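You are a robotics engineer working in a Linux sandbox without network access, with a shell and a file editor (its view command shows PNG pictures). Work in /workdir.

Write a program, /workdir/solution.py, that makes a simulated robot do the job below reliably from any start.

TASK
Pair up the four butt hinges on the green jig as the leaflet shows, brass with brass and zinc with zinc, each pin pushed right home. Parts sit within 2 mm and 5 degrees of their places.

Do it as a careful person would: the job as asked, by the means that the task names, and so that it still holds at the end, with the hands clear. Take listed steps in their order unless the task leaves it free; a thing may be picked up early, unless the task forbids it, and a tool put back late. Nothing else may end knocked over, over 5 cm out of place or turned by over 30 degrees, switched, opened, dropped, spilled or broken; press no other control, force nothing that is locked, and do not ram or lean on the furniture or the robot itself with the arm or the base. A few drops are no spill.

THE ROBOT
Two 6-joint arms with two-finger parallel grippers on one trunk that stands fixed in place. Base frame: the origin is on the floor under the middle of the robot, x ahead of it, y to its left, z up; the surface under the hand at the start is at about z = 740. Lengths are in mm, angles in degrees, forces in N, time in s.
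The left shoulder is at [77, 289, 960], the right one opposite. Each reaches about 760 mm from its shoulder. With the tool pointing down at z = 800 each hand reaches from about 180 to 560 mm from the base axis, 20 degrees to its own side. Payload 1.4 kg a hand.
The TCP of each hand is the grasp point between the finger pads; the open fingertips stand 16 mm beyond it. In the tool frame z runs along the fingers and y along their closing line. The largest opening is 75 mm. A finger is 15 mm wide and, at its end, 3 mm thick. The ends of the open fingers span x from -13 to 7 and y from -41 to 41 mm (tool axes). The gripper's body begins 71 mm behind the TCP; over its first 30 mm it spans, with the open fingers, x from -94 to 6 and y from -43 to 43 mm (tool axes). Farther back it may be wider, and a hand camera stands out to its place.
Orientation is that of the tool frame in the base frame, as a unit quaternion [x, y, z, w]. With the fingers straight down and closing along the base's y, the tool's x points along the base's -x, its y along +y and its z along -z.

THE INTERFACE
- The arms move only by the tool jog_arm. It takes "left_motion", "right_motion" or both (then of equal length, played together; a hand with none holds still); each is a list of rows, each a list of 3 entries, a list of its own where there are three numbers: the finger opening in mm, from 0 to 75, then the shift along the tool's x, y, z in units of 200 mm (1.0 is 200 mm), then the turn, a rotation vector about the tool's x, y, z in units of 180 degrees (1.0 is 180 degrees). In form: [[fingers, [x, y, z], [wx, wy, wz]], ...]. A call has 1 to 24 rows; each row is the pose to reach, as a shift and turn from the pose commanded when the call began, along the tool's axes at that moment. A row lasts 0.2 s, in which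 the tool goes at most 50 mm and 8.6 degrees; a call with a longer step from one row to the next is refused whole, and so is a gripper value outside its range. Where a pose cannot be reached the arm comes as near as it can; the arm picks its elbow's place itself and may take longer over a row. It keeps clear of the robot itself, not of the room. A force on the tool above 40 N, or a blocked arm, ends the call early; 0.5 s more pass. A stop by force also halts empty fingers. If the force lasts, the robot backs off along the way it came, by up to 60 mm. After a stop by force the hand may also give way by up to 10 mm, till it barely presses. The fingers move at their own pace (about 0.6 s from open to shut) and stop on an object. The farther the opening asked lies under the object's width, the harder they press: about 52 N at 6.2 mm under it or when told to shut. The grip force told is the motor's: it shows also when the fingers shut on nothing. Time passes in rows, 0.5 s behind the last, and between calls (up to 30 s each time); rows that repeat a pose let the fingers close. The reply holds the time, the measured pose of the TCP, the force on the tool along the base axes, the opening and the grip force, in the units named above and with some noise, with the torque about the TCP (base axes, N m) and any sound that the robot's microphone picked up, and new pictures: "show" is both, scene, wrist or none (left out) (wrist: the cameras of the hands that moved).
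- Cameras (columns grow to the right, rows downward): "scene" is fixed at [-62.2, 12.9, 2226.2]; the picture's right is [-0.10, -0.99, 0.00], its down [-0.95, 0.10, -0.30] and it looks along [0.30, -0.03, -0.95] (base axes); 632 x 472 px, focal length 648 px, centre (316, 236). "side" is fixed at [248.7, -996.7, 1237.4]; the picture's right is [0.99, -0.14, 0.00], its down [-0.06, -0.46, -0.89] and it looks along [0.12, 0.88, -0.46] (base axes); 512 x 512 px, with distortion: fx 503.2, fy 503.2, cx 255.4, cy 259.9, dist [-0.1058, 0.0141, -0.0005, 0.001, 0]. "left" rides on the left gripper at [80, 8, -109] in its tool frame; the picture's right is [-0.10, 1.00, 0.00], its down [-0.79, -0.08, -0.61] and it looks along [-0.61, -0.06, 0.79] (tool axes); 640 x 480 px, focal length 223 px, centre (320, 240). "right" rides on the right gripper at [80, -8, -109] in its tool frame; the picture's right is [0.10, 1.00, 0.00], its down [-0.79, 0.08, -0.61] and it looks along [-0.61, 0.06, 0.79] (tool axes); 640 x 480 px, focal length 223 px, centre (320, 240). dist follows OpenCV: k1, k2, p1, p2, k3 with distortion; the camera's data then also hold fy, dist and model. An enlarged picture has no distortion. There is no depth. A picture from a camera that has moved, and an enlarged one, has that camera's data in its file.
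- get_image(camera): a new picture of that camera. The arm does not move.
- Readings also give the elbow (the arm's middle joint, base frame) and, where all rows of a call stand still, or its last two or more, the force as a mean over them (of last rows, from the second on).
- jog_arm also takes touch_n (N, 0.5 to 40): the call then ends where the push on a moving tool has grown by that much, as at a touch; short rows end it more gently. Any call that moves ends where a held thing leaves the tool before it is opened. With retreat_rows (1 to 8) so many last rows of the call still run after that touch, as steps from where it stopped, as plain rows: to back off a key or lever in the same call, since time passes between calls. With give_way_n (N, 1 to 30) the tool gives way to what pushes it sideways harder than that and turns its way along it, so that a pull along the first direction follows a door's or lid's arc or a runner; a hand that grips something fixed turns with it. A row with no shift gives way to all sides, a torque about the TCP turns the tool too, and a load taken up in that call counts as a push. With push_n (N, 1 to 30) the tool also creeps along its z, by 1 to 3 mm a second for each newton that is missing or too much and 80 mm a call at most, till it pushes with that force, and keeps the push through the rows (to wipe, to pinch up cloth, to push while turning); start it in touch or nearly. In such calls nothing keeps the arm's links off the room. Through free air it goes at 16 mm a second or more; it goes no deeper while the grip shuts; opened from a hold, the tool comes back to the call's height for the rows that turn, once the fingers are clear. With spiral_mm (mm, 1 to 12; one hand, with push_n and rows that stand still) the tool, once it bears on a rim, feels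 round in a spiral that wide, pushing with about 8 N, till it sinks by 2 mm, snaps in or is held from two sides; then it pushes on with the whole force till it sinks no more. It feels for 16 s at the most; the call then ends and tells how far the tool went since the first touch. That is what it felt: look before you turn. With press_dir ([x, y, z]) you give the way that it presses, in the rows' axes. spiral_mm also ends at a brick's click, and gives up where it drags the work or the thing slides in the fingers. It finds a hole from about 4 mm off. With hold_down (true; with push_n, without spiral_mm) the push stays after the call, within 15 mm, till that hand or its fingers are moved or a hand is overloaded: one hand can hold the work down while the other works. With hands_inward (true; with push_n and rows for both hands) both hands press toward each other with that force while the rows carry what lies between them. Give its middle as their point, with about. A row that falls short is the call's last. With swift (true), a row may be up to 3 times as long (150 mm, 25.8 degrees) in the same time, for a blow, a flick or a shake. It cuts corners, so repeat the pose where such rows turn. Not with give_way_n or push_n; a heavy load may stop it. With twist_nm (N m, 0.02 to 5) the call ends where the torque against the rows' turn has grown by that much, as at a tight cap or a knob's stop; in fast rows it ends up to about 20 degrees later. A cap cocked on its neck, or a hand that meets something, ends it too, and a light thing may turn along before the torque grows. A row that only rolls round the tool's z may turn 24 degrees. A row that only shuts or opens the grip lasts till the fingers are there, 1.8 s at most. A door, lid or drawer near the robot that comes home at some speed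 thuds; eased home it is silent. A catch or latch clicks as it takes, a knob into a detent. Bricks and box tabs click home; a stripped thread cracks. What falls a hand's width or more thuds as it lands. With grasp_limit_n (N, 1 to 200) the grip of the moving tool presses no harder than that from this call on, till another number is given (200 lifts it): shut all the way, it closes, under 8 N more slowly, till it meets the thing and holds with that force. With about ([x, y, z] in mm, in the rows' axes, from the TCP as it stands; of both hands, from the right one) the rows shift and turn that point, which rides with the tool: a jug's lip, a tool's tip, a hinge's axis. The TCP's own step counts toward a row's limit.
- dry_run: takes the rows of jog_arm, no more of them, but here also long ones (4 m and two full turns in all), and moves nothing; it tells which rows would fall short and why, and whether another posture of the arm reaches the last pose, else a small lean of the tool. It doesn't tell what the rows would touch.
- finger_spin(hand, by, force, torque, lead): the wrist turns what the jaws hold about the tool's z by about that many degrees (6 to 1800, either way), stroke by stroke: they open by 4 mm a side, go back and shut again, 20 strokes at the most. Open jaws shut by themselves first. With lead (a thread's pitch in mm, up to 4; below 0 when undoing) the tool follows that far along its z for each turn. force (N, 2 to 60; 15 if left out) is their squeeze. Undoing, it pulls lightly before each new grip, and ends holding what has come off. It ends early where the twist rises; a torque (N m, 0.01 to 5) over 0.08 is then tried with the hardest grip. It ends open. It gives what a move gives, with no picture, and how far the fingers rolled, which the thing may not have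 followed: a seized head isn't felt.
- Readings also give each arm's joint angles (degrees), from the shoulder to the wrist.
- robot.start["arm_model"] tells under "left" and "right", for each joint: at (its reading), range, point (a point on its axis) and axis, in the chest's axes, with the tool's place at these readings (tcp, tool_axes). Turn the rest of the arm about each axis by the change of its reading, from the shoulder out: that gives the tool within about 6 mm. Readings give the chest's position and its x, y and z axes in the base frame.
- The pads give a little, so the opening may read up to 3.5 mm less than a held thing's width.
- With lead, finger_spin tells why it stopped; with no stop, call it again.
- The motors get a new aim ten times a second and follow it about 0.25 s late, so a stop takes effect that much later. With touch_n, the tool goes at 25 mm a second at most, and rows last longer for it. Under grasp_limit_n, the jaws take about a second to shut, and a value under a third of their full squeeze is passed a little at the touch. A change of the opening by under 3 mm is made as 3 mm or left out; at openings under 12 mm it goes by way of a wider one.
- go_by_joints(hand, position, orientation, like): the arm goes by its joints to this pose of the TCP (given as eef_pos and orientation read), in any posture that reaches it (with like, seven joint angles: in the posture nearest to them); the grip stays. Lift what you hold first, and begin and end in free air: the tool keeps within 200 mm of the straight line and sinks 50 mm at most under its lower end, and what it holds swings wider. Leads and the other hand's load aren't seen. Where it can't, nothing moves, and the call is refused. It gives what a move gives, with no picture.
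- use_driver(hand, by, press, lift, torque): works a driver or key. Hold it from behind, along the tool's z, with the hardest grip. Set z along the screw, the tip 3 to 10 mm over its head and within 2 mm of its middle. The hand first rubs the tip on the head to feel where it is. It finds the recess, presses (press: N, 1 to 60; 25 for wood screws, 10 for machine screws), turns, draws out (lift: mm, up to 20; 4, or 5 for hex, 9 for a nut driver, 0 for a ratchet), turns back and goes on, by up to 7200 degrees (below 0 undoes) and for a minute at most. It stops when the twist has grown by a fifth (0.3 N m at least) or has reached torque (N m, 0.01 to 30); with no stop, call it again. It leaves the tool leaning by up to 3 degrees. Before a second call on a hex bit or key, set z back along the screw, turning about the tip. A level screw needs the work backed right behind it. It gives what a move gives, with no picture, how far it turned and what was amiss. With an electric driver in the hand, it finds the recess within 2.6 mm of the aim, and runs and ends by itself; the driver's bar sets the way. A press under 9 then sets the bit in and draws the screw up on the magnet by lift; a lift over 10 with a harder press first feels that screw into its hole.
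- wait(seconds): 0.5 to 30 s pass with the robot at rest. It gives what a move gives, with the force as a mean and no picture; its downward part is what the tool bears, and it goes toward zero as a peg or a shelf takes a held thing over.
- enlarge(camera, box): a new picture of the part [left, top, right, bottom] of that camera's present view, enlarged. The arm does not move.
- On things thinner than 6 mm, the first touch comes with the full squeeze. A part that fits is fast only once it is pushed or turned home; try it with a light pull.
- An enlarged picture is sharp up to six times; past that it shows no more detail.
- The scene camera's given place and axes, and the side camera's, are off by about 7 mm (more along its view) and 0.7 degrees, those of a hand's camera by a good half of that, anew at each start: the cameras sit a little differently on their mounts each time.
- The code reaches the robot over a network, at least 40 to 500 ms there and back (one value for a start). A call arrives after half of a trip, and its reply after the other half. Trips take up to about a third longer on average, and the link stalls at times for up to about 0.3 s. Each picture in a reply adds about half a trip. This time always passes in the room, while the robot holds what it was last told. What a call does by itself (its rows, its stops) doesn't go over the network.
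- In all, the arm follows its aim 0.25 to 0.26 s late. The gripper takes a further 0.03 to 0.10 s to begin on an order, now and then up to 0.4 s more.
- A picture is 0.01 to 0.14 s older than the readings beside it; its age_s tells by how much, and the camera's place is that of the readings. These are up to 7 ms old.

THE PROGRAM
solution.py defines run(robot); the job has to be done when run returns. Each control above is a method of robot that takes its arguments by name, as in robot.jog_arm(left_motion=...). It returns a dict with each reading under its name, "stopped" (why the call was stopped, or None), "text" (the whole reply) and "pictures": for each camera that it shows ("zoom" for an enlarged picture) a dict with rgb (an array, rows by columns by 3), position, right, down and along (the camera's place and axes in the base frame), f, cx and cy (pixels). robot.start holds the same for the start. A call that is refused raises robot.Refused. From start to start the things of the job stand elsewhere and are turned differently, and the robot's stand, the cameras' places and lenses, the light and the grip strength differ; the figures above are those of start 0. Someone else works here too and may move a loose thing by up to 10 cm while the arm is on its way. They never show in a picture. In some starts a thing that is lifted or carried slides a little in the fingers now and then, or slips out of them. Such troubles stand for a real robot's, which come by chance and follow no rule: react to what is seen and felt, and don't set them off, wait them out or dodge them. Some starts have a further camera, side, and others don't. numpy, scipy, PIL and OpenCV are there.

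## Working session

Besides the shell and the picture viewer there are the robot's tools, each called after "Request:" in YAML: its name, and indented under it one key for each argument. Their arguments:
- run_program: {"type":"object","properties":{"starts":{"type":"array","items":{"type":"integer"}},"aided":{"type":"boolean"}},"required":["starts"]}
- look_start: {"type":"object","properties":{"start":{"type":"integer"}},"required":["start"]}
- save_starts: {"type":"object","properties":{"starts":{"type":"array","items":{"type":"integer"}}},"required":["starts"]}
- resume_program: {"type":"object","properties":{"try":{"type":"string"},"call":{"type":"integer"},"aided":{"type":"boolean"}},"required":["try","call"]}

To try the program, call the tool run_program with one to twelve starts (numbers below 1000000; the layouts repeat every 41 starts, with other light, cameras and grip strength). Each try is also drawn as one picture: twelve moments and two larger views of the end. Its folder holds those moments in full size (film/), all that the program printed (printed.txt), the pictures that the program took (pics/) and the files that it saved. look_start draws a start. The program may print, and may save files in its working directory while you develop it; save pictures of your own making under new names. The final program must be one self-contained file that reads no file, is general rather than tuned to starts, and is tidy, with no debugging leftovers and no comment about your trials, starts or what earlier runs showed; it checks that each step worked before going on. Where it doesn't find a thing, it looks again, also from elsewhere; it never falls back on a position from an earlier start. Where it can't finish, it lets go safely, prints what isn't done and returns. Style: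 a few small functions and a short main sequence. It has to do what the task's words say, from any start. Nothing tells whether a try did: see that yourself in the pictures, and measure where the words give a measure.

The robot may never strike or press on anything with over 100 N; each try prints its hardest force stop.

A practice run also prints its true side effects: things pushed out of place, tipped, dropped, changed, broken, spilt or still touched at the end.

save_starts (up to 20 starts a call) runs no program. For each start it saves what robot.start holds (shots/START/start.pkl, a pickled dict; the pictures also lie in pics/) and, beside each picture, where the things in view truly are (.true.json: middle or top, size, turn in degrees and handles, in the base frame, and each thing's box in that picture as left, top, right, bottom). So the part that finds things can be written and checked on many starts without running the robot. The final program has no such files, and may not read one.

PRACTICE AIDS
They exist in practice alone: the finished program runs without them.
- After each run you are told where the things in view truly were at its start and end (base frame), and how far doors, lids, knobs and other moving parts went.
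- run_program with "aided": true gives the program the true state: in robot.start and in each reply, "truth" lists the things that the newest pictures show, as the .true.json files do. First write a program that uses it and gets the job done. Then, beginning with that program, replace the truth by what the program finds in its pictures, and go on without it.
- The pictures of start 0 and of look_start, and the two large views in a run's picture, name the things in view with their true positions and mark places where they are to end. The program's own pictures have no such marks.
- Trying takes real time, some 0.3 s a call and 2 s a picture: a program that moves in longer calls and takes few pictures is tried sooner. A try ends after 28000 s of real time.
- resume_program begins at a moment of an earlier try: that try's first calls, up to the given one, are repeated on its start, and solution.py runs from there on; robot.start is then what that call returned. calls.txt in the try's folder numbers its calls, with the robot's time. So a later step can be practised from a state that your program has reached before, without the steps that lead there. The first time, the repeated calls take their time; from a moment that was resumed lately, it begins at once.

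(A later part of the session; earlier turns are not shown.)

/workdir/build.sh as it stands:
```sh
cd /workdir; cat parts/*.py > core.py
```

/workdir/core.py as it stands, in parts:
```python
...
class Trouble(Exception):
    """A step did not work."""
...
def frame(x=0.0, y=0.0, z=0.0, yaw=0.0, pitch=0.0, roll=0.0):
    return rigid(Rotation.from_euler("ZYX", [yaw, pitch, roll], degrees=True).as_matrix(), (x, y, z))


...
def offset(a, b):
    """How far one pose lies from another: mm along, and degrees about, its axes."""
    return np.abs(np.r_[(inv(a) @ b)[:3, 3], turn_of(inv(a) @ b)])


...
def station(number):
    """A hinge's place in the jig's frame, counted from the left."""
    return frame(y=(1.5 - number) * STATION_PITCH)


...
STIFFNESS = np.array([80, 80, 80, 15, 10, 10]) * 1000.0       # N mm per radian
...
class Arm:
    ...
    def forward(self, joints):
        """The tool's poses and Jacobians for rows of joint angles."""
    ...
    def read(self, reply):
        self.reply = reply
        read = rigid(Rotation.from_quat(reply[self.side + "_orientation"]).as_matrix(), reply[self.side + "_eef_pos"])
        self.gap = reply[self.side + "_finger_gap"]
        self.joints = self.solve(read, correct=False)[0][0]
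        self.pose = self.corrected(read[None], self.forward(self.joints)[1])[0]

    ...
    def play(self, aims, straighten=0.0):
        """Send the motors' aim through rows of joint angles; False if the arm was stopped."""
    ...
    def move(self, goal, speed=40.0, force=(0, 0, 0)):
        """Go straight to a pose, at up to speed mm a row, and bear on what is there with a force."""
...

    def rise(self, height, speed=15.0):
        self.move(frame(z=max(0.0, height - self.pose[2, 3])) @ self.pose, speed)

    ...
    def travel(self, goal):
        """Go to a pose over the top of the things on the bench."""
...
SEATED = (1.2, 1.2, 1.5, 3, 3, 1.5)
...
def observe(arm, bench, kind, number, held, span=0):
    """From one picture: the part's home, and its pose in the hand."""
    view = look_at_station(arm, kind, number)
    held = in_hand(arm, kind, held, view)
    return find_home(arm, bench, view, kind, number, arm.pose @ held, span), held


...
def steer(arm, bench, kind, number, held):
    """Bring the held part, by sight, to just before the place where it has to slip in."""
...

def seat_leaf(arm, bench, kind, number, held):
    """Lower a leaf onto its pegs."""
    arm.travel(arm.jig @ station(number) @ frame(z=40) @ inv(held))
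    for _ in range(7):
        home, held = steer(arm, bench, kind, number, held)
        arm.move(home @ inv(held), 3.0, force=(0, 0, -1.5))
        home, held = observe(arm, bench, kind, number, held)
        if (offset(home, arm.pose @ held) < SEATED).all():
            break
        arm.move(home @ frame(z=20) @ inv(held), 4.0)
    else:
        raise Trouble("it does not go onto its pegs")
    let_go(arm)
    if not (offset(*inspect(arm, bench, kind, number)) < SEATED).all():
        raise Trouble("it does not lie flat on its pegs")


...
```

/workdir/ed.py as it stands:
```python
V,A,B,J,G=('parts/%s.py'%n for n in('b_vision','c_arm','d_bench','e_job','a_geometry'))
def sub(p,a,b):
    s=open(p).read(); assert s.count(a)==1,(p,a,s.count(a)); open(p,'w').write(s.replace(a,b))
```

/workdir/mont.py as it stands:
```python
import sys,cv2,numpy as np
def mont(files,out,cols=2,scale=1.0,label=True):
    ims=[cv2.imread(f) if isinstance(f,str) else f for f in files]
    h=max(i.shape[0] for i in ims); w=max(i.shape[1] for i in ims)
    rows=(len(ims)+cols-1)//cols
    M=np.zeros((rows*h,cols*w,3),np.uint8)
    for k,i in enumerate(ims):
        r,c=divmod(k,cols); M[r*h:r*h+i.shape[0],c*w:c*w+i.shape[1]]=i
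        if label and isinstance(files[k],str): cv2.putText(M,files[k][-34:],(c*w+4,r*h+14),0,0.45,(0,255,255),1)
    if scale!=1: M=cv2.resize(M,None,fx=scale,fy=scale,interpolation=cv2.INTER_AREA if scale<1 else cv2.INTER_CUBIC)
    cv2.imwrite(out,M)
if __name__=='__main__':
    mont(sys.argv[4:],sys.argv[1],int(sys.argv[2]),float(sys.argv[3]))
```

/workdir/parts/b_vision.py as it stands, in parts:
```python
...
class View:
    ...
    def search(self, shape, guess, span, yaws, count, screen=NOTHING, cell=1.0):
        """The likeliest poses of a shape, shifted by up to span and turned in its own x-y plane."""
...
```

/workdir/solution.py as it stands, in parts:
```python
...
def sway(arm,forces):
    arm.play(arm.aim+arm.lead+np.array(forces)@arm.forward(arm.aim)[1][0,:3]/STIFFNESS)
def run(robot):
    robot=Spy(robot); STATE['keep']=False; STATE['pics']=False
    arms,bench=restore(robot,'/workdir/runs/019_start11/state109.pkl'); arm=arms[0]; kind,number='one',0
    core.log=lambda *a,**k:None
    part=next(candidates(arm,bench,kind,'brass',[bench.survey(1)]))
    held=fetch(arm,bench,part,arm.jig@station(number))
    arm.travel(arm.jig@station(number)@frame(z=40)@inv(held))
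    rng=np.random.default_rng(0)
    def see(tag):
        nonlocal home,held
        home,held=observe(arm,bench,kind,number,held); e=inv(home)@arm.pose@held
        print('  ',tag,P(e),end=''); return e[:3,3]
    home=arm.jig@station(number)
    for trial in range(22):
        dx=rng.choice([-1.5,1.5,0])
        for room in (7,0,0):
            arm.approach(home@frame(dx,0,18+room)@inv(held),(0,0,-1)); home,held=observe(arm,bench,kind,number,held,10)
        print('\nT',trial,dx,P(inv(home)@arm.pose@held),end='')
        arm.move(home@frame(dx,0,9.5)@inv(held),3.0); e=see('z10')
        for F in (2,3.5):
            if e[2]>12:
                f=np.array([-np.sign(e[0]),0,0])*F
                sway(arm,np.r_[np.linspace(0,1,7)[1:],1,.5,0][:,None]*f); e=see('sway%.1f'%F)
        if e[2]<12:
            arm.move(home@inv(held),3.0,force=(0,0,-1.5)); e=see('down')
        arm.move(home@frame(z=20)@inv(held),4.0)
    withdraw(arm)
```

```bash
cd /workdir && cat > z18.py <<'EOF'
import glob,re,numpy as np
for d in sorted(glob.glob('runs/01[79]_*')):
    two={}; ev={}; prev=None
    for l in open(d+'/out.txt'):
        w=l.split()
        if len(w)<4: continue
        if w[2]=='=====': kind,n=w[3],w[4]; prev=None
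        if w[2] in('home','inspect'):
            v=[float(x) for x in re.findall(r'-?\d+\.\d',l[l.index('('):l.index(')')])]
            if w[2]=='inspect' and kind=='two': two[n]=v
            if w[2]=='home' and kind=='one':
                if prev and prev[2]>14.9 and abs(prev[0])<.75 and v[2]<14.7: ev.setdefault(n,[]).append('%.1f>%.1f%s'%(prev[0],v[0],'X' if v[2]>12 else ''))
                prev=v
    for n in two: print(d[5:],n,two[n][:2],two[n][3],*ev.get(n,[]))
EOF
python3 z18.py
```

```text
017_start1 0 [0.1, 0.0] 0.2
017_start1 2 [-0.2, 0.1] -0.1
017_start1 3 [-0.1, 0.1] 0.1
017_start2 0 [0.2, 0.0] 0.4 -0.1>-0.5
017_start2 1 [-0.0, 0.3] -0.1 -0.6>-1.2
017_start2 2 [-0.2, 0.1] -0.1 -0.2>-0.4
017_start2 3 [-0.3, -0.1] -0.3 -0.1>0.5X -0.1>-0.3
017_start4 0 [-0.0, 0.3] -0.1 0.3>-1.1X 0.7>0.0
017_start4 1 [0.3, -0.1] 0.0 0.2>0.9X 0.3>-0.5X -0.2>-0.9X -0.1>-0.1
017_start4 2 [-0.3, -0.0] -0.1 -0.5>-0.0
017_start4 3 [-0.2, 0.2] -0.0 0.5>1.0X -0.6>-0.1
017_start9 0 [0.0, 0.2] 0.2 -0.3>-1.2X -0.6>-0.5
017_start9 1 [-0.2, 0.2] 0.0 0.1>-0.6
017_start9 2 [-0.1, 0.2] 0.0 -0.0>-0.9X 0.0>-0.0
017_start9 3 [-0.4, 0.1] -0.4 -0.0>-0.0
019_start10 0 [0.0, 0.1] 0.2
019_start10 1 [0.2, 0.2] 0.2 0.2>-0.3
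019_start10 2 [-0.1, 0.2] 0.0 -0.1>0.4
019_start10 3 [-0.2, 0.2] -0.0 -0.7>0.1
019_start11 0 [0.0, 0.2] 0.0 0.6>0.1 -0.2>-1.1X 0.1>-0.8X -0.5>-0.8X -0.2>-1.1X 0.6>1.8X -0.1>-1.7X 0.2>-1.2X -0.3>0.1
019_start11 1 [0.0, -0.1] -0.1 0.6>1.8X 0.6>1.7X -0.4>-0.1
019_start11 2 [-0.5, 0.0] -0.1 0.2>0.6
019_start11 3 [-0.3, -0.1] -0.3 0.4>0.3
019_start12 0 [-0.2, 0.2] -0.1 0.2>-0.2
019_start12 1 [0.1, 0.1] 0.1 0.2>0.1
019_start12 2 [-0.2, 0.2] -0.1 0.3>0.3
019_start12 3 [-0.2, 0.2] -0.0 -0.2>-0.8X 0.5>-0.9X -0.2>-0.1
019_start13 0 [0.1, 0.2] 0.0 -0.0>-0.3
019_start13 1 [0.2, 0.0] 0.0 -0.4>-0.2
019_start13 2 [-0.1, 0.3] 0.0 0.5>-1.2X -0.4>1.2X 0.2>0.1
019_start13 3 [0.1, 0.2] 0.1 0.5>-1.3X -0.3>0.0
019_start5 0 [0.1, 0.2] 0.1 0.1>-0.7X 0.6>-0.1X
019_start5 1 [0.1, -0.1] -0.0 0.5>0.0
019_start5 2 [-0.2, -0.1] -0.1 0.7>0.2
019_start5 3 [-0.2, 0.2] -0.0 -0.5>-1.2X -0.2>-0.8X 0.4>-0.7X 0.2>-1.1X 0.6>-0.8X -0.7>-1.4X 0.7>-0.7X 0.3>0.3
019_start6 0 [0.2, 0.3] 0.1 -0.1>0.1
019_start6 1 [0.2, 0.1] 0.1 -0.1>-0.8X 0.6>-0.3
019_start6 2 [0.0, 0.3] 0.1 0.2>-0.8X 0.3>-0.1
019_start6 3 [0.1, 0.3] -0.0 -0.3>-0.2
019_start7 0 [-0.0, 0.0] 0.1 -0.0>-1.1X 0.2>-0.0X 0.6>-0.1
019_start7 1 [-0.0, -0.0] 0.1 0.6>-0.1
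019_start7 2 [-0.5, -0.1] -0.3 0.7>-1.6X 0.3>0.1
019_start7 3 [-0.3, 0.1] -0.1 -0.3>-0.9X 0.3>0.0
```

```bash
cd /workdir && python3 - <<'EOF'
s=open('solution.py').read()
a=s.index("        arm.move(home@frame(dx,0,9.5)"); b=s.index("        arm.move(home@frame(z=20)")
s=s[:a]+'''        arm.move(home@frame(dx)@inv(held),3.0,force=(0,0,-1.5)); e=see('down')
        for F in (2,4,7):
            if e[2]>1.5:
                f=-np.r_[e[:2],0]/norm(e[:2])*F
                if e[2]>8: f=np.array([-np.sign(e[0])*F,0,0])
                sway(arm,np.r_[np.linspace(0,1,5)[1:],1,.5,0][:,None]*f); e=see('sway%.0f'%F)
'''+s[b:]
s=s.replace('rng.choice([-1.5,1.5,0])','[-1.5,1.5,-.7,0][trial%4]').replace('range(22)','range(28)')
open('solution.py','w').write(s)
EOF
```

```text
(no output)
```

Request:
resume_program:
  try: "019_start11"
  call: 109

```text
start 11: the program ran to its end; ended at 906 s after 388 calls; force stops 0; side effects: none; picture: runs/021_start11/film.png
truly, at the start (base frame, mm): brass two-knuckle leaf middle [450.0, 385.0, 747.0], turned -90.0 degrees; brass one-knuckle leaf middle [366.0, 253.0, 747.0], turned -40.0 degrees; brass hinge pin middle [555.0, 461.0, 766.0], turned -73.0 degrees; brass two-knuckle leaf middle [418.0, 483.0, 747.0], turned -23.0 degrees; brass one-knuckle leaf middle [303.0, 490.0, 747.0], turned 178.0 degrees; brass hinge pin middle [570.0, 413.0, 766.0], turned -73.0 degrees; zinc two-knuckle leaf middle [461.0, -198.0, 747.0], turned -96.0 degrees; zinc one-knuckle leaf middle [365.0, -184.0, 747.0], turned -4.0 degrees; zinc hinge pin middle [602.0, -98.0, 766.0], turned -115.0 degrees; zinc two-knuckle leaf middle [466.0, -339.0, 747.0], turned -100.0 degrees; zinc one-knuckle leaf middle [351.0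, -326.0, 747.0], turned -2.0 degrees; zinc hinge pin middle [581.0, -143.0, 766.0], turned -115.0 degrees; zinc pin rest middle [596.0, -123.0, 753.0], turned -115.0 degrees; brass pin rest middle [568.0, 439.0, 753.0], turned -73.0 degrees
truly, at the end (base frame, mm): brass two-knuckle leaf middle [485.0, 279.0, 777.0], turned -90.0 degrees; brass one-knuckle leaf middle [364.0, 252.0, 747.0], turned -40.0 degrees; brass hinge pin middle [555.0, 461.0, 766.0], turned -73.0 degrees; brass two-knuckle leaf middle [485.0, 172.0, 777.0], turned -90.0 degrees; brass one-knuckle leaf middle [303.0, 490.0, 747.0], turned 178.0 degrees; brass hinge pin middle [570.0, 413.0, 766.0], turned -73.0 degrees; zinc two-knuckle leaf middle [485.0, 67.0, 777.0], turned -90.0 degrees; zinc one-knuckle leaf middle [365.0, -184.0, 747.0], turned -4.0 degrees; zinc hinge pin middle [602.0, -98.0, 766.0], turned -115.0 degrees; zinc two-knuckle leaf middle [485.0, -39.0, 777.0], turned -90.0 degrees; zinc one-knuckle leaf middle [351.0, -326.0, 747.0], turned -2.0 degrees; zinc hinge pin middle [581.0, -143.0, 766.0], turned -115.0 degrees
```

```bash
cd /workdir && sed 's/|y[^)]*)/)/g' runs/021_start11/out.txt
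```

```text
T 0 -1.5 (-1.8 0.5 18.0)   down (-2.4 0.3 14.4)   sway2 (-2.1 0.2 14.4)   sway4 (16.0 -1.4 14.3)   sway7 (16.0 -1.6 14.1)
T 1 1.5 (-1.4 -0.4 15.5)   down (-1.9 -0.5 14.1)   sway2 (0.5 -0.4 3.4)   sway4 (0.1 -0.0 0.1)
T 2 -0.7 (-0.8 -0.6 18.5)   down (-0.5 -0.8 14.3)   sway2 (-0.4 -0.7 14.3)   sway4 (0.3 -0.1 3.7)   sway7 (0.1 -0.1 1.0)
T 3 0 (-0.6 1.1 17.2)   down (-0.1 0.0 0.7)
T 4 -1.5 (-1.1 -0.3 18.4)   down (-1.7 -0.7 14.7)   sway2 (1.3 -0.3 12.8)   sway4 (-0.0 -0.1 -0.0)
T 5 1.5 (0.4 0.4 17.0)   down (1.2 0.0 14.4)   sway2 (1.6 -0.0 14.4)   sway4 (1.9 -0.1 14.3)   sway7 (5.7 -0.5 14.3)
T 6 -0.7 (1.1 -0.5 18.7)   down (-1.1 -0.5 14.0)   sway2 (0.5 -0.1 -0.3)
T 7 0 (-1.5 0.1 17.0)   down (-0.8 -0.8 13.8)   sway2 (0.3 -0.1 2.1)   sway4 (0.2 -0.2 0.1)
T 8 -1.5 (-1.8 0.1 18.0)   down (-1.7 0.1 14.3)   sway2 (9.3 -1.0 14.0)   sway4 (9.1 -1.0 14.1)   sway7 (9.2 -1.0 14.1)
T 9 1.5 (1.9 0.2 17.2)   down (1.9 0.1 14.0)   sway2 (2.1 0.1 14.0)   sway4 (2.5 0.0 13.9)   sway7 (2.7 -0.1 13.9)
T 10 -0.7 (-1.6 0.2 18.1)   down (-1.4 0.1 14.2)   sway2 (0.5 -0.0 -0.4)
T 11 0 (1.7 -0.0 20.3)   down (2.1 -0.3 14.2)   sway2 (2.4 -0.3 14.2)   sway4 (2.7 -0.3 14.2)   sway7 (2.9 -0.4 14.1)
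T 12 -1.5 (-2.6 0.9 16.6)   down (-1.1 0.6 14.4)   sway2 (0.2 -0.0 0.5)
T 13 1.5 (0.0 0.5 16.9)   down (4.5 0.1 14.3)   sway2 (4.8 0.0 14.3)   sway4 (4.9 -0.0 14.3)   sway7 (5.0 -0.0 14.3)
T 14 -0.7 (-2.2 0.7 15.6)   down (-2.4 0.5 14.4)   sway2 (11.4 -1.1 14.2)   sway4 (11.4 -1.2 14.2)   sway7 (11.4 -1.2 14.2)
T 15 0 (-0.3 0.1 18.5)   down (0.2 -0.3 0.3)
T 16 -1.5 (-2.4 -0.8 15.3)   down (-2.4 -0.8 14.7)   sway2 (7.7 -1.3 14.3)   sway4 (7.8 -1.3 14.3)   sway7 (7.8 -1.3 14.3)
T 17 1.5 (2.3 0.9 18.2)   down (2.5 0.7 14.4)   sway2 (3.0 0.6 14.4)   sway4 (3.2 0.6 14.4)   sway7 (3.4 0.5 14.4)
T 18 -0.7 (0.3 -0.0 18.2)   down (-0.4 -0.5 8.8)   sway2 (0.6 -0.3 -0.1)
T 19 0 (-0.7 -0.8 16.6)   down (-1.3 -0.6 14.1)   sway2 (0.6 -0.4 2.7)   sway4 (-0.0 -0.0 -0.3)
T 20 -1.5 (-2.0 -1.4 17.6)   down (-1.1 -1.6 14.4)   sway2 (1.6 -2.0 13.4)   sway4 (1.6 -2.3 13.3)   sway7 (1.7 -2.4 13.1)
T 21 1.5 (2.0 -0.4 18.6)   down (2.0 -0.3 13.9)   sway2 (2.4 -0.3 14.0)   sway4 (2.7 -0.3 13.9)   sway7 (2.9 -0.4 13.9)
T 22 -0.7 (-2.1 0.7 16.6)   down (-0.7 0.1 14.0)   sway2 (7.8 -0.9 13.9)   sway4 (7.9 -0.9 13.9)   sway7 (7.8 -1.0 14.0)
T 23 0 (1.2 -0.7 18.8)   down (-0.6 -0.5 14.2)   sway2 (0.1 -0.1 -0.2)
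T 24 -1.5 (-3.0 -0.1 17.7)   down (-1.6 -0.4 14.6)   sway2 (5.1 -1.2 14.3)   sway4 (5.1 -1.1 14.3)   sway7 (5.2 -1.1 14.2)
T 25 1.5 (0.7 0.3 18.5)   down (0.0 -0.2 0.0)
T 26 -0.7 (-2.7 -0.1 15.3)   down (-2.8 -0.1 14.2)   sway2 (10.3 -1.7 14.1)   sway4 (10.5 -1.8 13.9)   sway7 (10.4 -1.8 13.9)
T 27 0 (0.3 0.3 17.5)   down (-0.9 0.1 14.2)   sway2 (0.4 -0.0 -0.3)
```

```bash
cd /workdir && python3 - <<'EOF'
from ed import *
sub(A,'''    def rise(self''','''    def nudge(self, force):
        """Bear a little more one way for a moment."""
        more = force @ self.forward(self.aim)[1][0, :3] / STIFFNESS
        self.play(self.aim + self.lead + np.outer([0.25, 0.5, 0.75, 1, 1, 0.5, 0], more))

    def rise(self''')
sub(J,'''def seat_leaf(arm, bench, kind, number, held):
    """Lower a leaf onto its pegs."""
    arm.travel(arm.jig @ station(number) @ frame(z=40) @ inv(held))
    for _ in range(7):
        home, held = steer(arm, bench, kind, number, held)
        arm.move(home @ inv(held), 3.0, force=(0, 0, -1.5))
        home, held = observe(arm, bench, kind, number, held)
        if (offset(home, arm.pose @ held) < SEATED).all():
            break
        arm.move(home @ frame(z=20) @ inv(held), 4.0)
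    else:
        raise Trouble("it does not go onto its pegs")
''','''def lower(arm, bench, kind, number, held):
    """Lower a leaf, and jog it where it catches just beside its place; True if it has gone right down."""
    home, held = steer(arm, bench, kind, number, held)
    arm.move(home @ inv(held), 3.0, force=(0, 0, -1.5))
    for force in (2, 3.5, 0):
        home, held = observe(arm, bench, kind, number, held)
        if (offset(home, arm.pose @ held) < SEATED).all():
            return True
        miss = (home - arm.pose @ held)[:3, 3] * (1, 1, 0)
        if not force or norm(miss) > 2:
            break
        arm.nudge(force * miss / norm(miss))
    arm.move(home @ frame(z=20) @ inv(held), 4.0)
    return False


def seat_leaf(arm, bench, kind, number, held):
    """Set a leaf on its pegs."""
    arm.travel(arm.jig @ station(number) @ frame(z=40) @ inv(held))
    if not any(lower(arm, bench, kind, number, held) for _ in range(7)):
        raise Trouble("it does not go onto its pegs")
''')
EOF
sh build.sh
cat > show.sh <<'EOF'
#!/bin/sh
# show.sh rundir kind n width [pattern]
awk -v k="$2" -v n="$3" -v pat="${5:- (home|gripped|inspect|plan) |station}" '/=====/{on=($4==k && $5==n)} on && $0~pat' /workdir/runs/$1/out.txt | sed 's/ *[0-9]* c[0-9]* //' | cut -c1-$4
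EOF
echo S6 two3; sh show.sh 019_start6 two 3 62; echo S7 pin2;  sh show.sh 019_start7 pin 2 112 ' (home|held|gripped|inspect|plan) |station'
```

```text
S6 two3
plan  [2.78 (25.1 0.0 19.3|y180.0 p-5.0 r180.0) None]
gripped  13.70 (-0.3 0.9 -1.0|y-0.1 p0.3 r-0.6)
home #56 (3.5 0.7 17.9|y-0.0 p1.5 r0.1) 0.63 (432.7 -96.8 766.
home #58 (-2.2 -0.8 7.0|y-0.1 p-1.7 r-0.2) 0.58 (432.5 -96.9 7
home #60 (1.2 0.6 11.3|y0.0 p-0.4 r0.4) 0.61 (432.5 -96.9 768.
home #62 (-0.1 0.6 9.3|y0.0 p0.1 r-0.5) 0.62 (432.4 -97.0 768.
home #64 (0.1 -0.0 2.1|y0.1 p-0.2 r-0.8) 0.62 (433.0 -97.2 768
home #66 (1.7 -1.4 18.0|y0.0 p2.0 r0.6) 0.64 (432.5 -96.9 767.
home #68 (-1.5 0.3 8.7|y-0.0 p-1.8 r0.0) 0.60 (433.0 -96.8 768
home #70 (0.7 0.1 10.2|y-0.0 p-0.3 r-0.2) 0.61 (432.4 -97.1 76
home #72 (-0.1 0.0 1.3|y-0.0 p-0.1 r-0.3) 0.62 (433.0 -97.1 76
home #73 (-0.4 0.0 0.0|y0.2 p1.1 r0.2) 0.63 (433.9 -97.1 767.3
inspect #74 (-0.3 -0.0 1.5|y-0.0 p1.0 r-0.2) 0.67
station 4, zinc two-knuckle leaf: it does not lie flat on its 
plan  [0.00 (20.6 0.0 19.8|y180.0 p15.0 r180.0) None]
gripped  13.30 (1.3 -0.2 -1.4|y-0.1 p0.4 r0.2)
home #81 (-3.7 -1.3 13.5|y0.2 p-1.0 r-0.6) 0.62 (434.7 -97.0 7
home #83 (-0.0 0.1 8.8|y0.0 p-0.1 r0.1) 0.61 (435.1 -96.7 770.
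home #85 (-0.4 0.1 1.1|y-0.3 p0.0 r-0.2) 0.62 (434.6 -97.0 769
home #86 (-0.5 -0.1 -0.9|y0.1 p0.0 r0.0) 0.61 (435.4 -96.9 770
inspect #87 (0.1 0.3 0.3|y-0.0 p-0.4 r-0.0) 0.67
S7 pin2
plan  [0.01 (-12.6 0.0 11.5|y180.0 p15.0 r180.0) None]
gripped  12.60 (-0.4 0.2 -0.3|y0.2 p0.1 r-0.1)
held #203 (-0.1 0.0 -0.4|y-0.1 p-0.2 r0.0) 0.90
held #204 (-0.2 0.0 0.2|y0.0 p-0.1 r-0.0) 0.82
home #205 (-87.7 -3.8 -0.9|y0.3 p-0.2 r-0.4) 0.59 (535.7 57.8 773.3|y-0.3 p-0.0 r0.3)
held #206 (0.3 0.0 -0.2|y0.0 p-0.3 r-0.0) 0.74
home #207 (-81.3 0.1 -0.2|y0.1 p-0.2 r-0.2) 0.59 (536.3 57.8 773.5|y-0.2 p-0.1 r0.3)
held #208 (-0.2 -0.0 0.3|y-0.1 p-0.3 r-0.0) 0.80
home #209 (-76.8 -1.1 0.4|y0.2 p2.0 r-0.9) 0.59 (537.6 56.5 772.8|y-0.0 p-0.2 r0.3)
held #210 (-0.0 0.0 -0.2|y0.0 p0.7 r0.0) 0.79
home #211 (-85.8 -1.5 -1.9|y-0.0 p0.5 r-0.3) 0.60 (536.0 57.4 773.1|y0.1 p-0.0 r0.3)
held #212 (-0.5 -0.1 0.6|y0.0 p-0.4 r-0.0) 0.77
home #213 (-82.8 -0.5 0.9|y-0.2 p-0.5 r0.1) 0.59 (536.5 57.6 773.2|y0.2 p-0.1 r0.4)
held #214 (0.4 0.0 -0.4|y0.1 p0.2 r-0.0) 0.74
home #215 (-80.3 0.2 0.1|y0.2 p0.2 r0.0) 0.58 (536.3 57.1 772.8|y0.0 p-0.1 r0.3)
held #216 (-0.3 -0.0 0.3|y-0.1 p-0.1 r-0.0) 0.73
home #217 (-77.3 -0.9 0.9|y0.4 p2.5 r-0.8) 0.59 (537.3 56.7 772.7|y0.1 p-0.2 r0.3)
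held #218 (0.3 0.0 -0.3|y0.0 p0.0 r0.0) 0.82
home #219 (-86.6 -1.4 -1.3|y0.1 p-0.1 r-0.1) 0.59 (536.1 57.6 773.2|y0.2 p-0.0 r0.4)
held #220 (-0.2 -0.0 0.2|y0.1 p0.1 r-0.0) 0.79
home #221 (-81.5 0.6 0.6|y-0.1 p0.0 r-0.1) 0.58 (536.7 57.8 773.0|y0.1 p-0.1 r0.4)
held #222 (0.1 0.0 -0.1|y0.0 p-0.1 r-0.0) 0.75
home #223 (-77.1 -0.4 0.8|y0.7 p2.8 r-0.4) 0.59 (537.7 56.1 772.7|y-0.0 p-0.2 r0.3)
held #224 (0.0 0.0 -0.2|y-0.0 p0.2 r-0.0) 0.78
home #225 (-87.0 -1.8 -0.8|y-0.1 p-0.1 r0.0) 0.58 (536.3 57.4 773.4|y0.1 p-0.1 r0.4)
held #226 (-0.7 -0.1 0.7|y-0.0 p-0.4 r0.0) 0.75
home #227 (-81.4 -0.1 0.5|y-0.1 p-0.3 r0.1) 0.58 (536.4 57.7 773.5|y0.1 p-0.1 r0.3)
held #228 (0.4 0.1 -0.3|y-0.0 p-0.1 r-0.0) 0.66
home #229 (-76.9 -0.7 1.0|y0.6 p2.6 r-0.9) 0.60 (537.4 56.4 773.0|y-0.1 p-0.2 r0.2)
station 3, zinc pin: it does not find the bore
plan  [0.17 (-12.9 0.0 11.6|y180.0 p20.0 r180.0) None]
plan  [0.01 (-12.6 0.0 11.5|y180.0 p15.0 r180.0) None]
gripped  12.80 (2.8 2.4 2.8|y0.0 p0.6 r0.2)
held #235 (2.4 -0.3 3.9|y-1.8 p-1.3 r0.0) 0.89
held #236 (0.4 0.1 -0.3|y0.2 p0.1 r0.0) 0.80
home #237 (-85.9 -2.2 -2.6|y-0.1 p0.1 r-0.6) 0.59 (535.9 57.3 773.2|y-0.1 p-0.0 r0.3)
held #238 (-0.3 -0.0 0.4|y0.1 p-0.4 r-0.0) 0.77
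home #239 (-82.3 -0.0 0.7|y-0.0 p-0.2 r-0.1) 0.59 (536.1 57.7 773.3|y0.2 p0.0 r0.5)
held #240 (-0.3 0.0 0.4|y0.4 p-0.8 r-0.0) 0.79
home #241 (-77.0 -0.9 -0.5|y1.1 p1.8 r-1.1) 0.61 (537.4 56.5 772.8|y-0.0 p-0.1 r0.3)
held #242 (0.4 0.1 -0.3|y0.1 p-0.9 r-0.0) 0.77
home #243 (-85.4 -0.5 -1.3|y0.0 p-1.2 r-0.2) 0.60 (535.9 57.4 773.0|y0.1 p0.0 r0.4)
held #244 (0.0 0.0 -0.0|y0.1 p-0.0 r-0.0) 0.72
home #245 (-81.7 -0.1 0.1|y-0.1 p0.2 r0.1) 0.60 (536.4 57.3 773.2|y0.1 p-0.0 r0.3)
held #246 (0.1 -0.0 -0.0|y0.1 p-0.3 r-0.0) 0.68
home #247 (-61.9 -0.4 0.6|y0.1 p-0.6 r-0.2) 0.60 (536.8 56.9 772.7|y-0.0 p-0.1 r0.2)
home #248 (-40.9 -0.2 0.5|y-0.0 p-0.6 r-0.6) 0.61 (536.5 56.9 772.9|y0.1 p-0.1 r0.3)
home #249 (-20.0 -0.5 0.5|y0.2 p-0.5 r-0.7) 0.64 (536.6 56.6 772.9|y-0.2 p-0.0 r0.3)
home #250 (1.4 -1.9 -0.9|y-0.3 p0.1 r0.1) 0.66 (535.0 58.6 773.8|y0.1 p-0.1 r0.2)
inspect #251 (-0.3 -0.4 -0.0|y0.0 p0.0 r0.0) 0.61
```

```bash
cd /workdir && cat > tips.py <<'EOF'
import glob,re,sys,numpy as np
for pat in sys.argv[1:]:
  for d in sorted(glob.glob('runs/%s*'%pat)):
    ev={}; kind=None
    for l in open(d+'/out.txt'):
        w=l.split()
        if len(w)<4: continue
        if w[2]=='=====': kind,n=w[3],w[4]
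        if w[2]=='plan' and kind=='pin': ev.setdefault(n,[]).append('<'+re.search(r'p-?\d+',l[l.index('('):]).group(0)+'>')
        if w[2]=='home' and kind=='pin':
            x,y,z,yaw,p,r=[float(x) for x in re.findall(r'-?\d+\.\d',l[l.index('('):l.index(')')])]
            if x<-10: ev.setdefault(n,[]).append('%.0f:%.1f,%.1f'%(x,y+1.31*yaw,z-1.31*p))
    for n in ev: print(d[10:],n,*ev[n])
EOF
python3 tips.py 017 019
```

```text
tart1 0 <p15> -90:1.3,-1.3 -81:-0.4,-0.7 -60:0.6,0.8 -43:0.3,-0.1 -20:0.5,-0.0
tart2 0 <p39> -92:0.5,0.8 -81:0.9,-1.0 -63:0.3,2.1 -41:0.2,1.1 -21:0.4,0.8
tart2 1 <p40> -91:-3.6,-5.2 -84:0.6,0.2 -62:0.6,1.5 -42:-0.2,0.9 -18:-0.3,0.4
tart2 2 <p15> -92:-3.6,-1.4 -81:-0.2,0.5 -61:0.0,0.9 -41:0.1,0.4 -20:-0.2,0.2
tart2 3 <p15> -94:0.6,1.5 -80:2.8,-1.1 -82:0.0,0.2 -62:-0.3,0.9 -40:-0.5,0.9 -21:-0.5,0.7
tart4 0 <p15> -90:3.1,-1.4 -81:-0.3,0.0 -64:-0.1,0.2 -43:0.1,-0.0 -21:-0.2,-0.1
tart4 1 <p15> -88:3.1,-0.8 -82:-0.1,-0.4 -62:-0.4,-0.2 -43:0.0,-0.4 -20:0.1,-0.5
tart4 2 <p15> -90:-3.2,0.1 -80:0.9,-0.2 -77:-0.9,-2.5 -88:-0.2,-1.2 -81:-0.5,0.9 -77:0.0,-3.4 -87:-1.1,-0.1 -81:0.5,-0.0 -65:-0.6,1.8 -41:0.1,1.4 -20:0.0,1.1
tart4 3 <p15> -94:1.0,-1.3 -82:0.8,0.2 -62:0.1,1.0 -41:-0.5,0.3 -22:-0.3,0.0
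tart9 0 <p20> -92:-3.8,1.2 -81:0.9,0.0 -62:0.1,0.4 -43:-0.3,0.2 -20:-0.1,0.1
tart9 1 <p20> -89:-1.6,0.0 -81:-1.4,0.9 -82:0.6,-0.4 -61:-0.3,0.1 -41:0.1,-0.3 -20:-0.2,-0.8
tart9 2 <p25> -90:-1.7,-2.5 -81:1.4,0.8 -81:-0.5,-0.3 -62:0.2,0.6 -41:0.1,-0.0 -21:-0.3,-0.4
tart9 3 <p25> -90:0.9,-2.1 -82:0.6,0.5 -61:-0.2,1.5 -41:0.0,1.0 -20:-0.0,0.8
tart10 0 <p10> -91:-0.7,-0.9 -81:-0.0,0.3 -61:1.2,0.7 -41:0.3,0.0 -21:0.6,0.0
tart10 1 <p10> -92:1.3,-2.7 -79:-0.8,-1.3 -63:0.2,0.7 -41:0.4,0.3 -19:0.1,0.4 <p10> <p10> <p10> <p10> <p10> <p10> <p10>
tart10 2 <p10> -94:1.7,-3.6 -80:-0.0,0.8 -61:0.4,0.9 -41:-0.2,0.4 -19:-0.2,0.4
tart10 3 <p15> -90:-0.3,-0.4 -82:0.3,1.3 -80:0.1,-0.3 -77:-0.3,-4.1 -88:-1.5,0.9 -81:1.9,-0.4 -82:-0.3,-1.0 -61:-0.6,1.0 -41:-0.3,1.0 -21:-0.3,0.8
tart11 0 <p15> -91:1.1,-2.0 -82:-1.2,1.3 -79:0.0,-0.4 -62:0.0,0.7 -42:0.2,0.4 -20:0.8,0.4
tart11 1 <p15> -89:-1.3,-0.4 -80:0.7,-2.2 -83:-0.8,1.8 -79:0.2,-1.3 -81:0.0,-0.3 -62:0.7,1.0 -39:-0.0,0.4 -20:-0.0,0.1
tart11 2 <p30> -95:0.7,-2.2 -82:-1.0,-0.2 -77:0.6,-3.1 -87:-0.2,0.8 -81:0.7,-0.5 -61:-0.7,0.7 -42:-0.3,0.5 -20:-0.3,0.5
tart11 3 <p20> -91:-1.5,0.7 -80:-0.5,0.8 -78:0.8,-3.3 -87:1.7,0.6 -81:-1.9,-1.9 -80:1.2,1.8 -82:0.3,-0.1 -78:-0.7,-2.9 -88:-1.5,0.8 -81:0.3,-1.5 -81:-0.2,0.1 -62:0.1,1.1 -40:0.1,0.8 -19:0.1,0.5
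tart12 0 <p5> <p5> -83:-0.2,-11.3 -83:-0.9,-0.1 -64:0.6,1.1 -42:-0.3,-0.1 -22:-0.1,0.3
tart12 1 <p5> -76:10.9,-24.7 -85:0.2,-2.9 -76:1.0,0.3 -76:0.1,0.1 -64:-0.7,0.1 -88:-5.6,3.4 -72:1.0,-6.6 -83:0.6,4.5 -84:-1.1,-2.2 -82:-0.7,2.4 -82:-0.1,-0.0 -75:-2.8,5.2 -88:1.4,-2.5 -81:0.6,0.1 -63:-0.2,0.8 -44:-0.3,0.3 -22:-0.3,0.8
tart12 2 <p10> -87:-5.4,-1.3 -81:-0.8,1.7 -82:0.2,0.2 -76:-0.3,-3.6 -86:-1.4,-0.8 -81:-0.5,1.2 -81:0.9,-0.6 -76:0.4,-4.4 -88:-2.1,-1.0 -81:-0.7,1.6 -81:0.7,-1.0 -65:-0.4,1.4 -42:-0.6,1.6 -21:-0.4,1.1
tart12 3 <p10> -94:2.3,-0.6 -78:1.0,0.8 -69:0.0,1.0 -42:-0.3,0.5 -21:-0.2,0.5
tart13 0 <p15> -88:1.5,0.1 -81:0.1,0.7 -63:-0.2,0.3 -43:-0.4,-0.4 -22:-0.3,-0.5
tart13 1 <p15> -87:2.0,-1.9 -81:-0.9,-0.7 -62:0.2,0.2 -42:0.4,0.1 -21:0.2,-0.4
tart13 2 <p20> -92:-0.2,0.3 -80:0.7,-0.3 -62:-0.2,0.8 -42:-0.0,0.6 -21:-0.3,0.5
tart13 3 <p25> -92:-0.7,-0.7 -80:0.0,0.5 -64:0.1,0.2 -44:-0.3,0.3 -21:-0.4,0.1
tart5 0 <p20> -92:-4.0,1.6 -80:0.3,-0.8 -64:-0.4,0.2 -44:-0.1,-0.4 -22:-0.1,-0.6
tart5 1 <p30> -92:3.5,-4.1 -80:0.9,0.2 -62:0.0,-0.1 -44:-0.6,-0.3 -21:-0.1,-0.4
tart5 2 <p15> -90:-0.9,-3.6 -82:-1.0,-0.8 -61:0.1,0.7 -41:0.2,0.4 -20:0.2,0.4
tart5 3 <p15> -90:-1.5,0.2 -81:1.4,-0.4 -81:-0.1,-1.2 -81:-0.0,1.3 -81:-0.6,-0.7 -63:0.3,0.3 -42:0.0,0.2 -20:0.3,0.1
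tart6 0 <p10> -88:1.6,-1.9 -82:-0.3,-0.9 -63:0.3,0.4 -42:0.1,0.2 -21:0.3,-0.1
tart6 1 <p15> -90:0.0,-0.1 -81:1.3,0.5 -79:-0.3,-0.5 -63:0.0,0.5 -43:-0.4,0.1 -22:-0.7,-0.3
tart6 2 <p10> -90:-3.0,-2.8 -82:0.4,3.0 -82:-0.4,-2.3 -80:0.1,1.3 -82:0.3,1.1 -77:-1.0,-0.9 -86:-0.4,-0.4 -81:1.2,-4.6 -84:-1.4,4.0 -79:0.3,-2.2 -82:-0.5,1.7 -81:0.6,-2.4 -80:-0.1,1.9 -66:-0.4,2.7 -45:-0.0,1.7 -23:-0.0,1.2
tart6 3 <p10> -91:2.3,-3.7 -81:-0.1,1.8 -81:0.5,0.9 -77:-0.2,-0.1 -87:-0.4,-1.3 -81:0.9,-2.6 -83:-1.1,3.7 -79:1.0,-3.1 -83:-0.2,0.4 -76:-1.1,0.3 -87:-0.4,-0.9 -80:-0.2,1.0 -75:-1.0,0.6 -87:0.1,-2.5 -81:-0.1,1.4 -81:-0.0,-0.2 -62:0.6,-0.2 -44:0.2,-0.2 -23:0.1,-0.2
tart7 0 <p15> -93:-2.7,1.2 -79:-0.5,0.8 -61:0.0,0.3 -42:0.4,-0.2 -20:0.4,-0.3
tart7 1 <p15> -84:7.7,2.1 -81:0.2,-0.7 -61:-0.2,0.9 -41:-0.2,0.2 -21:0.3,0.1
tart7 2 <p15> -88:-3.4,-0.6 -81:0.2,0.1 -77:-0.8,-2.2 -86:-1.5,-2.6 -83:-0.8,1.6 -80:0.5,-0.2 -77:-0.4,-2.4 -87:-1.3,-1.2 -82:0.5,0.6 -77:0.5,-2.9 -87:-1.9,-0.7 -81:-0.2,0.9 -77:0.1,-2.4 <p20> <p15> -86:-2.3,-2.7 -82:-0.0,1.0 -77:0.5,-2.9 -85:-0.5,0.3 -82:-0.2,-0.2 -62:-0.3,1.4 -41:-0.2,1.3 -20:-0.2,1.2
tart7 3 <p15> -83:-0.7,1.4 -81:0.8,0.1 -77:-0.5,-3.5 -87:-0.9,0.5 -80:0.7,-1.0 -77:-1.2,-3.3 -88:-0.3,0.6 -80:-1.4,-1.7 -81:0.4,0.2 -62:0.4,1.1 -41:-0.2,0.5 -20:0.0,0.5
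```

```bash
cd /workdir && sh show.sh 019_start12 pin 1 112 ' (home) |station'; echo; sh show.sh 019_start6 pin 3 112 ' (home) |station'
```

```text
home #177 (-76.3 19.0 -13.2|y-6.2 p8.8 r-3.9) 0.33 (431.5 -67.4 789.0|y5.8 p-8.0 r2.7)
home #179 (-84.7 1.4 -0.8|y-0.9 p1.6 r-1.0) 0.32 (434.8 -66.7 792.1|y6.9 p-9.4 r3.4)
home #181 (-76.4 3.1 1.9|y-1.6 p1.2 r-0.7) 0.32 (432.1 -66.6 792.6|y8.3 p-11.0 r3.9)
home #183 (-76.1 1.1 -0.7|y-0.8 p-0.6 r0.4) 0.32 (428.9 -66.3 791.6|y9.2 p-10.4 r3.1)
home #185 (-63.7 0.0 0.6|y-0.5 p0.4 r-0.1) 0.30 (428.9 -65.5 791.6|y9.3 p-11.0 r3.5)
home #187 (-88.5 -8.2 2.6|y2.0 p-0.6 r1.7) 0.32 (430.2 -63.0 790.5|y7.2 p-9.6 r1.7)
home #189 (-72.5 3.5 -7.5|y-1.9 p-0.7 r-0.9) 0.31 (423.1 -63.1 793.8|y9.3 p-9.3 r2.6)
home #191 (-83.2 -1.0 -0.7|y1.2 p-4.0 r3.2) 0.38 (425.7 -64.6 789.3|y7.8 p-5.3 r-0.3)
home #193 (-84.0 -1.5 -0.5|y0.3 p1.3 r-0.9) 0.40 (426.7 -63.5 790.6|y7.5 p-6.0 r0.4)
home #195 (-82.4 -1.1 1.5|y0.3 p-0.7 r0.0) 0.39 (427.1 -63.7 790.1|y7.3 p-5.8 r0.1)
home #197 (-82.1 -1.9 0.1|y1.4 p0.1 r0.5) 0.39 (427.7 -64.3 789.2|y6.0 p-5.6 r-0.3)
home #199 (-75.4 -10.5 4.0|y5.9 p-0.9 r3.2) 0.65 (432.5 -67.3 786.5|y-0.2 p-4.8 r-3.0)
home #201 (-88.0 1.7 -1.8|y-0.2 p0.5 r0.0) 0.60 (432.2 -68.2 788.2|y-0.2 p-4.8 r-2.9)
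home #203 (-81.2 0.3 -0.2|y0.2 p-0.2 r0.0) 0.62 (432.3 -68.0 788.0|y-0.1 p-5.0 r-2.9)
home #205 (-63.3 -0.2 0.9|y-0.0 p0.1 r-0.0) 0.64 (433.0 -67.1 786.4|y-0.1 p-4.9 r-2.7)
home #206 (-44.3 -0.2 1.2|y-0.1 p0.7 r0.3) 0.65 (433.6 -66.2 784.3|y-0.2 p-5.0 r-2.4)
home #207 (-21.5 -0.3 1.5|y0.0 p0.5 r0.4) 0.66 (433.9 -65.6 782.5|y-0.2 p-5.1 r-2.3)
home #208 (-2.7 2.1 1.1|y0.2 p0.3 r-0.1) 0.68 (436.6 -67.9 781.9|y-0.5 p-5.4 r-2.2)

home #269 (-90.8 2.8 -2.4|y-0.4 p1.0 r0.2) 0.50 (436.4 -98.7 768.6|y0.4 p-0.3 r0.1)
home #271 (-81.1 -0.8 1.1|y0.5 p-0.5 r-0.1) 0.53 (436.4 -98.6 768.6|y0.2 p-0.3 r0.0)
home #273 (-81.0 0.5 0.2|y-0.0 p-0.5 r0.1) 0.52 (436.1 -98.8 768.4|y0.3 p-0.2 r0.1)
home #275 (-77.3 -0.6 -0.9|y0.3 p-0.6 r-0.5) 0.52 (435.5 -99.4 768.3|y0.4 p-0.3 r-0.2)
home #277 (-86.8 -0.3 -0.3|y-0.1 p0.8 r-0.3) 0.50 (435.0 -99.5 768.0|y0.5 p-0.3 r-0.1)
home #279 (-81.1 0.5 -1.0|y0.3 p1.2 r-0.1) 0.51 (434.9 -99.3 767.9|y0.4 p-0.1 r-0.1)
home #281 (-82.8 -0.8 1.7|y-0.2 p-1.5 r-0.1) 0.51 (435.2 -98.9 768.7|y0.5 p-0.3 r0.0)
home #283 (-78.8 0.6 -1.4|y0.3 p1.3 r-0.0) 0.52 (435.1 -99.4 768.1|y0.3 p-0.2 r-0.1)
home #285 (-82.7 -0.1 -0.3|y-0.1 p-0.5 r0.3) 0.51 (435.2 -99.1 768.8|y0.4 p-0.3 r0.0)
home #287 (-75.5 -1.0 -0.1|y-0.1 p-0.3 r-0.4) 0.51 (435.5 -99.4 767.7|y0.4 p-0.3 r-0.1)
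home #289 (-87.3 -0.3 -0.1|y-0.1 p0.6 r-0.3) 0.51 (434.9 -99.2 767.8|y0.5 p-0.2 r-0.1)
home #291 (-79.9 -0.2 0.0|y-0.0 p-0.8 r-0.1) 0.51 (435.0 -99.3 767.9|y0.4 p-0.1 r-0.1)
home #293 (-75.1 -1.5 0.7|y0.4 p0.1 r-0.5) 0.53 (435.3 -99.6 767.6|y0.3 p-0.3 r-0.1)
home #295 (-87.2 -0.2 -1.5|y0.2 p0.8 r0.2) 0.52 (434.9 -98.9 767.4|y0.4 p-0.3 r-0.1)
home #297 (-81.4 0.3 0.7|y-0.3 p-0.5 r-0.1) 0.53 (434.6 -99.2 767.3|y0.4 p-0.2 r-0.2)
home #299 (-81.4 -0.3 0.1|y0.2 p0.2 r-0.1) 0.52 (434.3 -99.6 767.0|y0.4 p-0.1 r-0.1)
home #301 (-62.2 0.3 0.1|y0.2 p0.2 r-0.2) 0.51 (434.5 -99.2 767.3|y0.3 p-0.3 r-0.1)
home #302 (-43.8 0.2 0.1|y0.0 p0.2 r-0.2) 0.50 (435.1 -99.3 767.9|y0.2 p-0.2 r-0.0)
home #303 (-22.7 -0.2 0.5|y0.2 p0.5 r-0.1) 0.52 (435.1 -99.2 767.9|y0.2 p-0.3 r-0.0)
home #304 (-0.3 -0.8 -1.1|y0.0 p-0.1 r0.1) 0.57 (435.3 -98.4 768.7|y0.2 p-0.2 r-0.1)
```

```bash
cd /workdir && python3 mont.py m.png 2 1.2 runs/019_start12/v177.jpg runs/019_start12/v185.jpg runs/019_start6/v287.jpg runs/019_start6/v293.jpg
```

```text
(no output)
```

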